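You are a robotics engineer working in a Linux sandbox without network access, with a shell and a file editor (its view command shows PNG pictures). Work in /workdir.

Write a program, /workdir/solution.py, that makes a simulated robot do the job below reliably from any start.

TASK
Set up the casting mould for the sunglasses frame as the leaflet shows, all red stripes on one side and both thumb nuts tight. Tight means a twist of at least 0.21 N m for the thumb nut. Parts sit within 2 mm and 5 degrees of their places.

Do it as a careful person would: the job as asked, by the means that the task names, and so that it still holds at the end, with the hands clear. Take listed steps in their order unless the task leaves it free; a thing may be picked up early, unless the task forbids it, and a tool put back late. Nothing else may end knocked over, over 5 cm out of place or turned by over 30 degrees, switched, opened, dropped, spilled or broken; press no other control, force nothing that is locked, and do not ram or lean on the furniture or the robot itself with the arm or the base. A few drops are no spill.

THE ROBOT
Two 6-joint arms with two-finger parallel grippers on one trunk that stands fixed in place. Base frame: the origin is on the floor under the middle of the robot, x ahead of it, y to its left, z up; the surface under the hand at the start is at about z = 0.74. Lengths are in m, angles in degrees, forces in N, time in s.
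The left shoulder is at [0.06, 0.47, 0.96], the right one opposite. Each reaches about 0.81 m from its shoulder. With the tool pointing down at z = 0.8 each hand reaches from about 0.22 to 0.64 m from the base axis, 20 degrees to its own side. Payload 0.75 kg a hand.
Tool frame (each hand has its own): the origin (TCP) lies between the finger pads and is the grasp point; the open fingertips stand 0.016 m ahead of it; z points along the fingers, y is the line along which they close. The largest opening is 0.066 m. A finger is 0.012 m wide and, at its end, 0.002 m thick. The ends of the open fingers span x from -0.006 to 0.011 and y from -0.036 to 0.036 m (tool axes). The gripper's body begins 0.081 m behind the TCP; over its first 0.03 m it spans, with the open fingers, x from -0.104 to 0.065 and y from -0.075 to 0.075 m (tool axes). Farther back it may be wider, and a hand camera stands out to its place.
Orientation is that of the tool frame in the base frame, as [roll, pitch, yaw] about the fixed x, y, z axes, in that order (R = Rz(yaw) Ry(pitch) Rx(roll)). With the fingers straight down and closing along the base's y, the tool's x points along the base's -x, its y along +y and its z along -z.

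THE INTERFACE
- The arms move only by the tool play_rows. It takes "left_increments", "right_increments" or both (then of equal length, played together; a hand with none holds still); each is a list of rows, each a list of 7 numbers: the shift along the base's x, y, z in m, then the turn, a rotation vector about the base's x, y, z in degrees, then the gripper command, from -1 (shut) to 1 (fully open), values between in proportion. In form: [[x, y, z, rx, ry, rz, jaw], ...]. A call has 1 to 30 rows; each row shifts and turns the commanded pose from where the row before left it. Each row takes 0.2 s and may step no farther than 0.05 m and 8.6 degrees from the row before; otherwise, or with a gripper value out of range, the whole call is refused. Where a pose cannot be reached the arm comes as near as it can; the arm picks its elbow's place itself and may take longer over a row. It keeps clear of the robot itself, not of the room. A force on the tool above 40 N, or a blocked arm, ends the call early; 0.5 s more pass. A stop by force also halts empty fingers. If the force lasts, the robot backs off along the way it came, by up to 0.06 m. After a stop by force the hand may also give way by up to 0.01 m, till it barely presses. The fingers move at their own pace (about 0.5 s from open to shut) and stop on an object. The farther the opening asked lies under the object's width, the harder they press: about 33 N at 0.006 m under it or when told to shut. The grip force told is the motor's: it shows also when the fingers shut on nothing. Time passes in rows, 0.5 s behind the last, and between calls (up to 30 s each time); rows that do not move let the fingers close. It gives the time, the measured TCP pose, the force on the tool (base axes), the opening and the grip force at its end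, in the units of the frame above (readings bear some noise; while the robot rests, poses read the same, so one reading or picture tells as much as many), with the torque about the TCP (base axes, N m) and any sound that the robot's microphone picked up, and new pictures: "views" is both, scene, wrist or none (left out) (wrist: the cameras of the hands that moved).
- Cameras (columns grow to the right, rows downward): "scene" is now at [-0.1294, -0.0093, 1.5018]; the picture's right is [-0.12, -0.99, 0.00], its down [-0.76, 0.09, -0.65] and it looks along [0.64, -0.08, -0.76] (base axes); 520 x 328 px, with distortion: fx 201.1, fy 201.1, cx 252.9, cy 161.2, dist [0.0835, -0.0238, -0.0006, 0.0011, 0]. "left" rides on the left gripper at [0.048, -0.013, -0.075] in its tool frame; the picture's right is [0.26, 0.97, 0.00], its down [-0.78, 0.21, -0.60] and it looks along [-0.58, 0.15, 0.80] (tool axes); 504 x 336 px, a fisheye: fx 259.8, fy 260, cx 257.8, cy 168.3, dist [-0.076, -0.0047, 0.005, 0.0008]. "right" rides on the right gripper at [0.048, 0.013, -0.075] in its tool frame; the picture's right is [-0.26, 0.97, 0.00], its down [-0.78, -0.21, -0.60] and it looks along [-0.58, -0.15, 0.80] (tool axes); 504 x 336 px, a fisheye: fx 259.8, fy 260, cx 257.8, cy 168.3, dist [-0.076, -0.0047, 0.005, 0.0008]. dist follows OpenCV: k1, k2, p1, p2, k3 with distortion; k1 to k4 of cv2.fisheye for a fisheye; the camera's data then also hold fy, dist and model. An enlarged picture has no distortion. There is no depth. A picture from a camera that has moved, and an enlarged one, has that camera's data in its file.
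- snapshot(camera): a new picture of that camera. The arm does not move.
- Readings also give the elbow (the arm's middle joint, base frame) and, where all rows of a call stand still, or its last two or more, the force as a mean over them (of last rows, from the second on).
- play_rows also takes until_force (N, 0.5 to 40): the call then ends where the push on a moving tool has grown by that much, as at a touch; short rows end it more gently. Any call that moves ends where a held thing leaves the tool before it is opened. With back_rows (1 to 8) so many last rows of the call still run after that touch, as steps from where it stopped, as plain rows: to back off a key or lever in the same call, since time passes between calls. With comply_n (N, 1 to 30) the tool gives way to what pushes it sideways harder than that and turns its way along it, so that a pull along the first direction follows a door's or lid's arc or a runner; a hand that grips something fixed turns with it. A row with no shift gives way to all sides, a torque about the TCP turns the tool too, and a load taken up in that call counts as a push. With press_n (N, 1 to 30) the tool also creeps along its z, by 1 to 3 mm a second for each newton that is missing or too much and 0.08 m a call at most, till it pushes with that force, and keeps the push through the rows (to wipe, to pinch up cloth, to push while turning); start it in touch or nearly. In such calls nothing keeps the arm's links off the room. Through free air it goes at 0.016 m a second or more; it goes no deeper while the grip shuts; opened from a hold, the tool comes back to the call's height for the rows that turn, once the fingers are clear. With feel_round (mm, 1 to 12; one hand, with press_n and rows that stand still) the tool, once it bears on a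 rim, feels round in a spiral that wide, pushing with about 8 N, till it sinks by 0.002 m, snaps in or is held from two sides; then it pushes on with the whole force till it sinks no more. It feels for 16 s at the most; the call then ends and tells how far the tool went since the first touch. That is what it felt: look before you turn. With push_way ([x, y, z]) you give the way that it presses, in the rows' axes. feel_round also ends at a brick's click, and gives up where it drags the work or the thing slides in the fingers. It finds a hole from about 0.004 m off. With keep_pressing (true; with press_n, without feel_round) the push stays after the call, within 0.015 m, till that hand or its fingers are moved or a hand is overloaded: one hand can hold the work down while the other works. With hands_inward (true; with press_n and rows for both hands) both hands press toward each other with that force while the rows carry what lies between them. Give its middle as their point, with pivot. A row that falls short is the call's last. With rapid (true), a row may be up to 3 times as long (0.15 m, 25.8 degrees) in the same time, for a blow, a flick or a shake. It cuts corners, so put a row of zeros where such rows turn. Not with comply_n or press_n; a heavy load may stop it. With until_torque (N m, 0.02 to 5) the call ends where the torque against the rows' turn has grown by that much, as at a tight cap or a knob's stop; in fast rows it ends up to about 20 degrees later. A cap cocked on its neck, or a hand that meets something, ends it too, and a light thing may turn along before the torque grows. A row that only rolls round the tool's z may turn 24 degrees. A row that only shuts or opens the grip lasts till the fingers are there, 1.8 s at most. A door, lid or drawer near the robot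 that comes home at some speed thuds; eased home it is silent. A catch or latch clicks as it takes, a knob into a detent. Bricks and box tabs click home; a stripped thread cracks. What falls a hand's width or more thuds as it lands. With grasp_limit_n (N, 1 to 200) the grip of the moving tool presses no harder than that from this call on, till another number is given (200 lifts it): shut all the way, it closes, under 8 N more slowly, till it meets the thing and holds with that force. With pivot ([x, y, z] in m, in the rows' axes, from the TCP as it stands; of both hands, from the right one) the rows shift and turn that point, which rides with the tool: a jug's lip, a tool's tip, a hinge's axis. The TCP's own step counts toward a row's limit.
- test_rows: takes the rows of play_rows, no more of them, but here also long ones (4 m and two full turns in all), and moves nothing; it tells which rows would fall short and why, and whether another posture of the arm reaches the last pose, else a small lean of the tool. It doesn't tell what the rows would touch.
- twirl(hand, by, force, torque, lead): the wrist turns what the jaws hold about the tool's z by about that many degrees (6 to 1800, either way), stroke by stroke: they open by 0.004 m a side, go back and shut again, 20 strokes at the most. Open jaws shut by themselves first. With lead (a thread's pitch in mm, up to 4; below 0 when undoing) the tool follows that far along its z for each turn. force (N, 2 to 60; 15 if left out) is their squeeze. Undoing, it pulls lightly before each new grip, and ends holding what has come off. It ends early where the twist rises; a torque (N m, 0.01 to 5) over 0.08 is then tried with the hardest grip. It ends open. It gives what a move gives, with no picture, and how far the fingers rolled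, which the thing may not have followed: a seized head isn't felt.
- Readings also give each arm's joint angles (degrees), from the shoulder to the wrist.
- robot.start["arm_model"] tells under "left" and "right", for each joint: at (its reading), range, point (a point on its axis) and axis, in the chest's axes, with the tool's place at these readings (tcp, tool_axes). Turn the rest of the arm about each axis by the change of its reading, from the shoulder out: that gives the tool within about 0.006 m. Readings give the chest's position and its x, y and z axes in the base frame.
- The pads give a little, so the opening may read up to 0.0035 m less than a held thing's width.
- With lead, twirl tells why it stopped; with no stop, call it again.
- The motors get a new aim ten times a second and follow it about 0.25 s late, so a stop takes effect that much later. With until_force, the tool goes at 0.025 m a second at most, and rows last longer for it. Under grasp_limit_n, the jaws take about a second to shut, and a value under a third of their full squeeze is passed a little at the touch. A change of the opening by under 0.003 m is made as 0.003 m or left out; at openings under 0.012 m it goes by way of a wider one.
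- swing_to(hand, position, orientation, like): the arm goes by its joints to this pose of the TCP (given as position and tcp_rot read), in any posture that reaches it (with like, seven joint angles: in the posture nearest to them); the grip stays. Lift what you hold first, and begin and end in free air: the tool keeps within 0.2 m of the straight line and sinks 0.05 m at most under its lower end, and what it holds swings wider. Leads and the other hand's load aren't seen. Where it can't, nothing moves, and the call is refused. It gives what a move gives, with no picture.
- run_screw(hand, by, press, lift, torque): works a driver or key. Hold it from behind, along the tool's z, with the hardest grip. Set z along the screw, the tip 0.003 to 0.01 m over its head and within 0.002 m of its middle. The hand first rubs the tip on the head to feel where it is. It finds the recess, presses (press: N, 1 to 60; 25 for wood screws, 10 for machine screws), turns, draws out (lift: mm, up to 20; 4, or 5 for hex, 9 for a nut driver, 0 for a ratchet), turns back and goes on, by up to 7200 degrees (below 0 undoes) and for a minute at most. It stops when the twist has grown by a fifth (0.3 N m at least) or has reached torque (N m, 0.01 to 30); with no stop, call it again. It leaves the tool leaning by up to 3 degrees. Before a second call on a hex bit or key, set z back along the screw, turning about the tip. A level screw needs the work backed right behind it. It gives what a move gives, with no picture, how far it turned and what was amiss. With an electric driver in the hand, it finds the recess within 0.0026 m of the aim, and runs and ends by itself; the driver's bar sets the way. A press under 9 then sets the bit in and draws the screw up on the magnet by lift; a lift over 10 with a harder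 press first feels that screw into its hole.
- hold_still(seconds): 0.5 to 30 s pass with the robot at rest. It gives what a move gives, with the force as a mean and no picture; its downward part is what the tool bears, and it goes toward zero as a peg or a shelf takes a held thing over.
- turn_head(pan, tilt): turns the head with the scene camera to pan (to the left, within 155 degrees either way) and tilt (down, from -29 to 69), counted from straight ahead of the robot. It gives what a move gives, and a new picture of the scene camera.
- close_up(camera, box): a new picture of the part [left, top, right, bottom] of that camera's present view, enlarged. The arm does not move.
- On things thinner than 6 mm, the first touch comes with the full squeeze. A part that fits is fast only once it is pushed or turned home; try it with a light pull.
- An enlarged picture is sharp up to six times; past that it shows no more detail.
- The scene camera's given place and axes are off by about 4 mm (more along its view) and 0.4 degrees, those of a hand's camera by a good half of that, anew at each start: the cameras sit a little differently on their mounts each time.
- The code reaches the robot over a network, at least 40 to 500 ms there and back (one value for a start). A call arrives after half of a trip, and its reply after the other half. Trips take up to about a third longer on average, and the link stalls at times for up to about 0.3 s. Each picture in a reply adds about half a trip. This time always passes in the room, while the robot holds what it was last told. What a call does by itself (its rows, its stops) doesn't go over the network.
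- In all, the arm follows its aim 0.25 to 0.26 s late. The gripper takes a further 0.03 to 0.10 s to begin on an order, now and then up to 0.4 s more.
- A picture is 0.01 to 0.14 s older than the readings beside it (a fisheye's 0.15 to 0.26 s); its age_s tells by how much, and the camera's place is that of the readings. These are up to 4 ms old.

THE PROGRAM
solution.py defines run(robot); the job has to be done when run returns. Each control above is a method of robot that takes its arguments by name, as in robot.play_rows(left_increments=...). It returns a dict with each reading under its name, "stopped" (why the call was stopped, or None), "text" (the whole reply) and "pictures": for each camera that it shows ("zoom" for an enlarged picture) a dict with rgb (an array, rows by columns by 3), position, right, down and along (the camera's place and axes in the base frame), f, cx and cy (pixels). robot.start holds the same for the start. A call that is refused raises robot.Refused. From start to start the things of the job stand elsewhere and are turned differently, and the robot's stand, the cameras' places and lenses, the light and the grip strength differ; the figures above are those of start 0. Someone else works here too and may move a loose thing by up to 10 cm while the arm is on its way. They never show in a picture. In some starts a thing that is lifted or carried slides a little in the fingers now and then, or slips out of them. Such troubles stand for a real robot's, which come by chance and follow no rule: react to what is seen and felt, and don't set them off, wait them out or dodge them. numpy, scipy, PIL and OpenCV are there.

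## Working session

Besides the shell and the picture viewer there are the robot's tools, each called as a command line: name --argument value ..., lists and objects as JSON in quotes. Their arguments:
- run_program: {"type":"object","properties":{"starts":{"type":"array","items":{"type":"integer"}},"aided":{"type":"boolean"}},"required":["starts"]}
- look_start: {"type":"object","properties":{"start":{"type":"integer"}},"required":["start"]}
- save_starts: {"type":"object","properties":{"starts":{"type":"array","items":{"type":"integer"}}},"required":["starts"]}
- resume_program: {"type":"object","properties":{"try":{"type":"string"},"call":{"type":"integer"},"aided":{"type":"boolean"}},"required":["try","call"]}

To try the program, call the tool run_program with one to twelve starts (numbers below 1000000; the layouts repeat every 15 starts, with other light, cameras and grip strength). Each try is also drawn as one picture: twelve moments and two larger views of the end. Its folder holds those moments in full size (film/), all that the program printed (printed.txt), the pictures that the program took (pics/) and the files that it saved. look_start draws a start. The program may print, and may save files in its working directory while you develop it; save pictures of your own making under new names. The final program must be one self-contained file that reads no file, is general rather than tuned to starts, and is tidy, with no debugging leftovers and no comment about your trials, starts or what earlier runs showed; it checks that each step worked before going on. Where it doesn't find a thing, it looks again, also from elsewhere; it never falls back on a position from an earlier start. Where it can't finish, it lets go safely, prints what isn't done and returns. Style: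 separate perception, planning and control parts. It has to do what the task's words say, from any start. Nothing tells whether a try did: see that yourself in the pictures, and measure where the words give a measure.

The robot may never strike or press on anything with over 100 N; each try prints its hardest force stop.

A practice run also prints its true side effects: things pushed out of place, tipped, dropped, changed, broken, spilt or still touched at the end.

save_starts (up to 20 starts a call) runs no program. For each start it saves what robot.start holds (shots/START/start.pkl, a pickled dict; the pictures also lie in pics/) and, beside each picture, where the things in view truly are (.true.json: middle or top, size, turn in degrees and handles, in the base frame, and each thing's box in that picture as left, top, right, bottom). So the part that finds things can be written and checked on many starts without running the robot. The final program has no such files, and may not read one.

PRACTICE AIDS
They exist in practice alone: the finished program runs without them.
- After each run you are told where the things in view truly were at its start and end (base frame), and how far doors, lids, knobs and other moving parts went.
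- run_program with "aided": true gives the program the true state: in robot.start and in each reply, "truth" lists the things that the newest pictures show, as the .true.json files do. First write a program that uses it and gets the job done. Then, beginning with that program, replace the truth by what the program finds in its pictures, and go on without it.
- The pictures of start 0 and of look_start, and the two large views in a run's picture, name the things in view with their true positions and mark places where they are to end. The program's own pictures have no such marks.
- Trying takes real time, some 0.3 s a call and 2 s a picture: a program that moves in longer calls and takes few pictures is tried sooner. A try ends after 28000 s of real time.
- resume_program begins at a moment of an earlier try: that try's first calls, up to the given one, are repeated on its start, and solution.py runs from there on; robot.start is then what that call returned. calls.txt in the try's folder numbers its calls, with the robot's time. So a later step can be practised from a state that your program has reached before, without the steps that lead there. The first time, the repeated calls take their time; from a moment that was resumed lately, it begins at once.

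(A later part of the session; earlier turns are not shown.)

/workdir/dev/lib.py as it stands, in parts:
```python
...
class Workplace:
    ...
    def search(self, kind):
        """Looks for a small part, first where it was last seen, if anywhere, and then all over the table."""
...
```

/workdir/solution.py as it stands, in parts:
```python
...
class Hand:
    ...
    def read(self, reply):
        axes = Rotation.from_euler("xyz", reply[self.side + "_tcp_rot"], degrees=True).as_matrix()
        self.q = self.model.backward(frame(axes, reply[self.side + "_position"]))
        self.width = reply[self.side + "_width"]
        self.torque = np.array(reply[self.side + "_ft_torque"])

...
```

View /workdir/runs/046_start249/film.png

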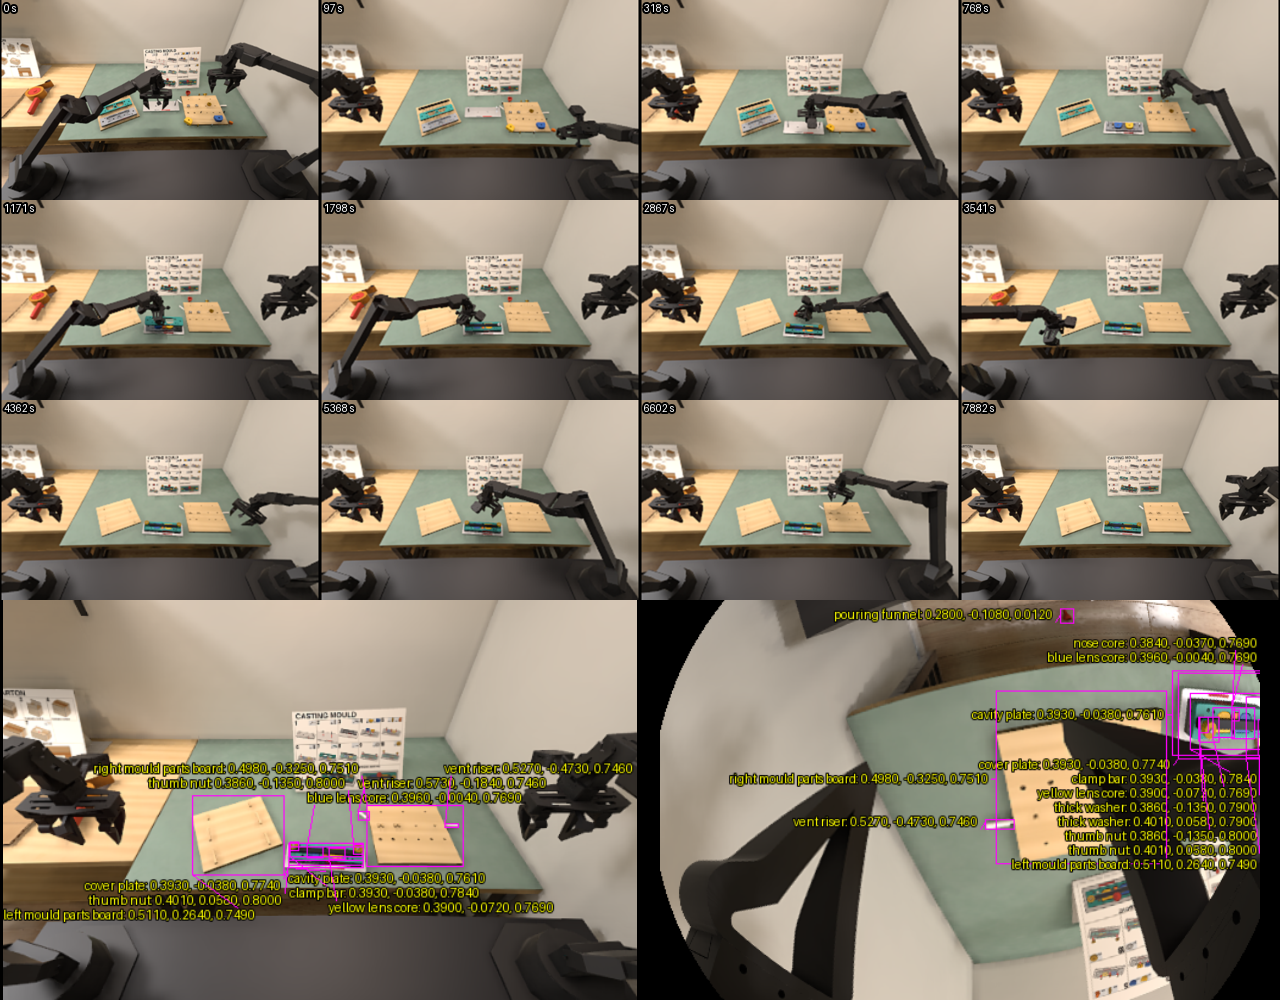

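```bash
cd /workdir/runs/046_start249 && awk '$2>2450 && $2<3200 {printf "%s:%s:%s ", $1,int($2),substr($4,1,2)}' calls.txt | fold -w 4000 | head -2 | cut -c1-3900; ls pics | grep -c png; cat pics/$(ls pics | grep json | sed -n 300p) | head -c 600; python3 - <<'EOF'
import glob,re,cv2,numpy as np
L=[l.split() for l in open('calls.txt')]
shots=[(int(l[0]),float(l[1]),l[3]) for l in L if l[3] in('snapshot','close_up','turn_head')]
fs=sorted(glob.glob('pics/*.png'),key=lambda f:int(re.search(r'(\d+)_',f)[1]))
fs=[f for f in fs if not f.startswith('pics/000_')]
print();print(len(shots),len(fs))
EOF
```

```text
1202:2450:pl 1203:2457:pl 1204:2463:pl 1205:2463:sn 1206:2463:cl 1207:2466:pl 1208:2469:pl 1209:2472:pl 1210:2473:pl 1211:2475:pl 1212:2476:pl 1213:2477:pl 1214:2479:pl 1215:2488:pl 1216:2492:pl 1217:2493:pl 1218:2494:pl 1219:2495:pl 1220:2499:pl 1221:2506:pl 1222:2507:pl 1223:2507:sn 1224:2508:cl 1225:2510:pl 1226:2514:pl 1227:2515:pl 1228:2517:pl 1229:2519:pl 1230:2520:pl 1231:2521:pl 1232:2523:pl 1233:2524:pl 1234:2527:pl 1235:2529:pl 1236:2531:pl 1237:2532:pl 1238:2533:pl 1239:2535:pl 1240:2536:pl 1241:2538:pl 1242:2540:pl 1243:2543:pl 1244:2545:pl 1245:2546:pl 1246:2547:pl 1247:2549:pl 1248:2550:pl 1249:2552:pl 1250:2554:pl 1251:2556:pl 1252:2559:pl 1253:2560:pl 1254:2561:pl 1255:2562:pl 1256:2564:pl 1257:2566:pl 1258:2568:pl 1259:2570:pl 1260:2572:pl 1261:2573:pl 1262:2575:pl 1263:2576:pl 1264:2577:pl 1265:2579:pl 1266:2583:pl 1267:2584:pl 1268:2587:pl 1269:2587:sn 1270:2587:cl 1271:2590:pl 1272:2592:pl 1273:2594:pl 1274:2596:pl 1275:2597:pl 1276:2598:pl 1277:2600:pl 1278:2602:pl 1279:2604:pl 1280:2606:pl 1281:2608:pl 1282:2609:pl 1283:2611:pl 1284:2612:pl 1285:2616:pl 1286:2617:pl 1287:2624:pl 1288:2627:pl 1289:2627:sn 1290:2627:cl 1291:2628:pl 1292:2631:pl 1293:2634:pl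 1294:2635:pl 1295:2636:pl 1296:2638:pl 1297:2639:pl 1298:2641:pl 1299:2642:pl 1300:2643:pl 1301:2645:pl 1302:2647:pl 1303:2648:pl 1304:2650:pl 1305:2652:pl 1306:2654:pl 1307:2655:pl 1308:2659:pl 1309:2660:sn 1310:2660:cl 1311:2663:pl 1312:2666:pl 1313:2666:sn 1314:2667:cl 1315:2669:pl 1316:2672:pl 1317:2673:pl 1318:2674:pl 1319:2676:pl 1320:2677:pl 1321:2678:pl 1322:2679:pl 1323:2681:pl 1324:2685:pl 1325:2688:pl 1326:2690:pl 1327:2692:pl 1328:2694:pl 1329:2695:pl 1330:2696:pl 1331:2697:pl 1332:2698:pl 1333:2702:pl 1334:2703:pl 1335:2708:pl 1336:2708:sn 1337:2708:cl 1338:2709:pl 1339:2710:pl 1340:2713:pl 1341:2713:cl 1342:2716:pl 1343:2717:cl 1344:2722:pl 1345:2722:cl 1346:2728:pl 1347:2728:cl 1348:2732:pl 1349:2732:cl 1350:2737:pl 1351:2737:cl 1352:2740:pl 1353:2740:cl 1354:2746:pl 1355:2752:pl 1356:2752:sn 1357:2752:cl 1358:2753:pl 1359:2754:pl 1360:2758:pl 1361:2764:pl 1362:2764:cl 1363:2770:pl 1364:2770:cl 1365:2772:pl 1366:2773:cl 1367:2776:pl 1368:2776:cl 1369:2779:pl 1370:2779:cl 1371:2783:pl 1372:2783:cl 1373:2788:pl 1374:2788:cl 1375:2796:pl 1376:2796:sn 1377:2796:cl 1378:2798:pl 1379:2801:pl 1380:2802:pl 1381:2804:pl 1382:2806:pl 1383:2807:pl 1384:2808:pl 1385:2812:pl 1386:2812:sn 1387:2813:cl 1388:2815:pl 1389:2815:sn 1390:2816:cl 1391:2819:pl 1392:2821:pl 1393:2823:pl 1394:2824:pl 1395:2826:pl 1396:2827:pl 1397:2828:pl 1398:2832:pl 1399:2834:pl 1400:2836:pl 1401:2836:sn 1402:2836:cl 1403:2838:pl 1404:2841:pl 1405:2842:pl 1406:2844:pl 1407:2846:pl 1408:2847:pl 1409:2849:pl 1410:2851:pl 1411:2852:pl 1412:2854:pl 1413:2858:pl 1414:2858:sn 1415:2858:cl 1416:2861:pl 1417:2861:sn 1418:2861:cl 1419:2864:pl 1420:2866:pl 1421:2868:pl 1422:2870:pl 1423:2871:pl 1424:2872:pl 1425:2873:pl 1426:2877:pl 1427:2879:pl 1428:2882:pl 1429:2882:sn 1430:2882:cl 1431:2884:pl 1432:2886:pl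 1433:2888:pl 1434:2890:pl 1435:2891:pl 1436:2893:pl 1437:2894:pl 1438:2898:pl 1439:2898:sn 1440:2899:cl 1441:2906:pl 1442:2907:pl 1443:2909:pl 1444:2909:sn 1445:2909:cl 1446:2912:pl 1447:2914:pl 1448:2916:pl 1449:2917:pl 1450:2918:pl 1451:2919:pl 1452:2921:pl 1453:2925:pl 1454:2926:pl 1455:2930:pl 1456:2930:sn 1457:2930:cl 1458:2931:pl 1459:2934:pl 1460:2935:pl 1461:2937:pl 1462:2939:pl 1463:2941:pl 1464:2942:pl 1465:2944:pl 1466:2945:pl 1467:2949:pl 1468:2949:sn 1469:2950:cl 1470:2954:pl 1471:2956:pl 1472:2957:sn 1473:2957:cl 1474:2961:pl 1475:2962:pl 1476:2964:pl 1477:2968:pl 1478:2970:pl 1479:2972:pl 1480:2974:pl 1481:2975:pl 1482:2977:pl 1483:2978:pl 1484:2980:pl 1485:2984:pl 1486:2985:pl 1487:2985:sn 1488:2985:cl 1489:2992:pl 1490:2993:sn 1491:2993:cl 1492:2998:pl 1493:2998:sn 1494:2998:cl 1495:3003:pl 1496:3004:sn 1497:3004:cl 1498:3007:pl 1499:3008:pl 1500:3013:pl 1501:3013:cl 
:cl 1510:3037:pl 1511:3037:cl 1512:3040:pl 1513:3040:cl 1514:3044:pl 1515:3044:cl 1516:3051:pl 1517:3051:cl 1518:3054:pl 1519:3054:cl 1520:3057:pl 1521:3057:cl 1522:3062:pl 1523:3062:cl 1524:3066:pl 1525:3066:cl 1526:3069:pl 1527:3069:cl 1528:3072:pl 1529:3072:cl 1530:3078:pl 1531:3078:cl 1532:3081:pl 1533:3081:cl 1534:3085:pl 1535:3085:cl 1536:3088:pl 1537:3088:cl 1538:3091:pl 1539:3091:cl 1540:3098:pl 1541:3098:cl 1542:3100:pl 1543:3100:cl 1544:3106:pl 1545:3106:cl 1546:3108:pl 1547:3108:cl 1548:3111:pl 1549:3111:cl 1550:3115:pl 1551:3115:cl 1552:3119:pl 1553:3119:cl 1554:3122:pl 1555:3122:cl 1556:3125:pl 1557:3125:cl 1558:3129:pl 1559:3129:cl 1560:3133:pl 1561:3133:cl 1562:3135:pl 1563:3135:cl 1564:3141:pl 1565:3141:cl 1566:3147:pl 1567:3148:pl 1568:3148:cl 1569:3155:pl 1570:3156:pl 1571:3156:cl 1572:3159:pl 1573:3159:cl 1574:3163:pl 1575:3163:cl 1576:3169:pl 1577:3169:cl 1578:3174:pl 1579:3174:cl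 1580:3181:pl 1581:3183:pl 1582:3183:cl 1583:3188:pl 1584:3189:cl 1585:3191:pl 1586:3191:cl 1587:3194:pl 1588:3194:cl 1589:3197:pl 1590:3197:cl 
1344
{"position": [0.315, -0.0745, 0.9615], "right": [0.0244, 0.9991, 0.0362], "down": [0.7604, -0.042, 0.6482], "along": [0.6491, 0.0117, -0.7606], "f": 314.3, "cx": 253.9, "cy": 317.8, "age_s": 0.167}
1341 1341
```

```bash
cd /workdir && cmp solution.py dev/final_045.py && echo same && wc solution.py && python3 -c "import ast;ast.parse(open('solution.py').read());print('parses')" && grep -nE "open\(|truth|pickle|imwrite|\.save\(|np\.load|start ?[0-9]+|TODO|DEBUG" solution.py | head -20; grep -nE "^(import|from) " solution.py; ls runs | tail -14
```

```text
same
  2330  14957 123992 solution.py
parses
6:import functools
7:import itertools
9:import cv2
10:import numpy as np
11:from scipy import ndimage
12:from scipy.sparse.csgraph import dijkstra
13:from scipy.spatial import ConvexHull
14:from scipy.spatial.transform import Rotation
044_start240
044_start252
045_start241
045_start242
045_start244
045_start246
045_start248
045_start267
046_start249
046_start250
046_start253
046_start254
046_start258
046_start266
```

```bash
cd /workdir && for d in runs/045_* runs/046_*; do [ -d "$d" ] && { echo "== $d"; grep -inE "tight|twist|slip|lost|not done|fell|drop" $d/printed.txt | tail -8 | cut -c1-200; tail -2 $d/printed.txt | cut -c1-250; }; done
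```

```text
== runs/045_start241
Setback: the guide pin does not go into its place.
Setback: the guide pin does not go into its place.
== runs/045_start242
Setback: the guide pin does not go into its place.
Setback: the fingers do not get round the thumb nut.
== runs/045_start244
Setback: the hinge insert does not go into its place.
Setback: the guide pin does not go into its place.
== runs/045_start246
Setback: the guide pin does not go into its place.
Setback: the riser does not go into its place.
== runs/045_start248
Setback: the left arm was stopped: stopped in row 11 (left hand): the held thing left the tool; the commanded pose is now the measured one.
Setback: the left arm was stopped: stopped in row 7 (left hand): the held thing left the tool; the commanded pose is now the measured one.
== runs/045_start267
Setback: the fingers do not get round the thumb nut.
== runs/046_start249
25:Not done: the funnel at (0, 18) mm on the bolster plate.
26:Not done: the riser at (-68, -17) mm on the bolster plate.
27:Not done: the riser at (68, -17) mm on the bolster plate.
Not done: the riser at (-68, -17) mm on the bolster plate.
Not done: the riser at (68, -17) mm on the bolster plate.
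== runs/046_start250
Setback: the fingers missed the thumb nut.
== runs/046_start253
Setback: the hinge insert does not sit right.
Setback: the riser does not go into its place.
== runs/046_start254
Setback: the guide pin does not go into its place.
Setback: the funnel does not go into its place.
== runs/046_start258
Setback: no funnel is to be seen.
Setback: the funnel is not to be seen in its place.
== runs/046_start266
Setback: the riser does not go into its place.
Setback: the riser does not go into its place.
```

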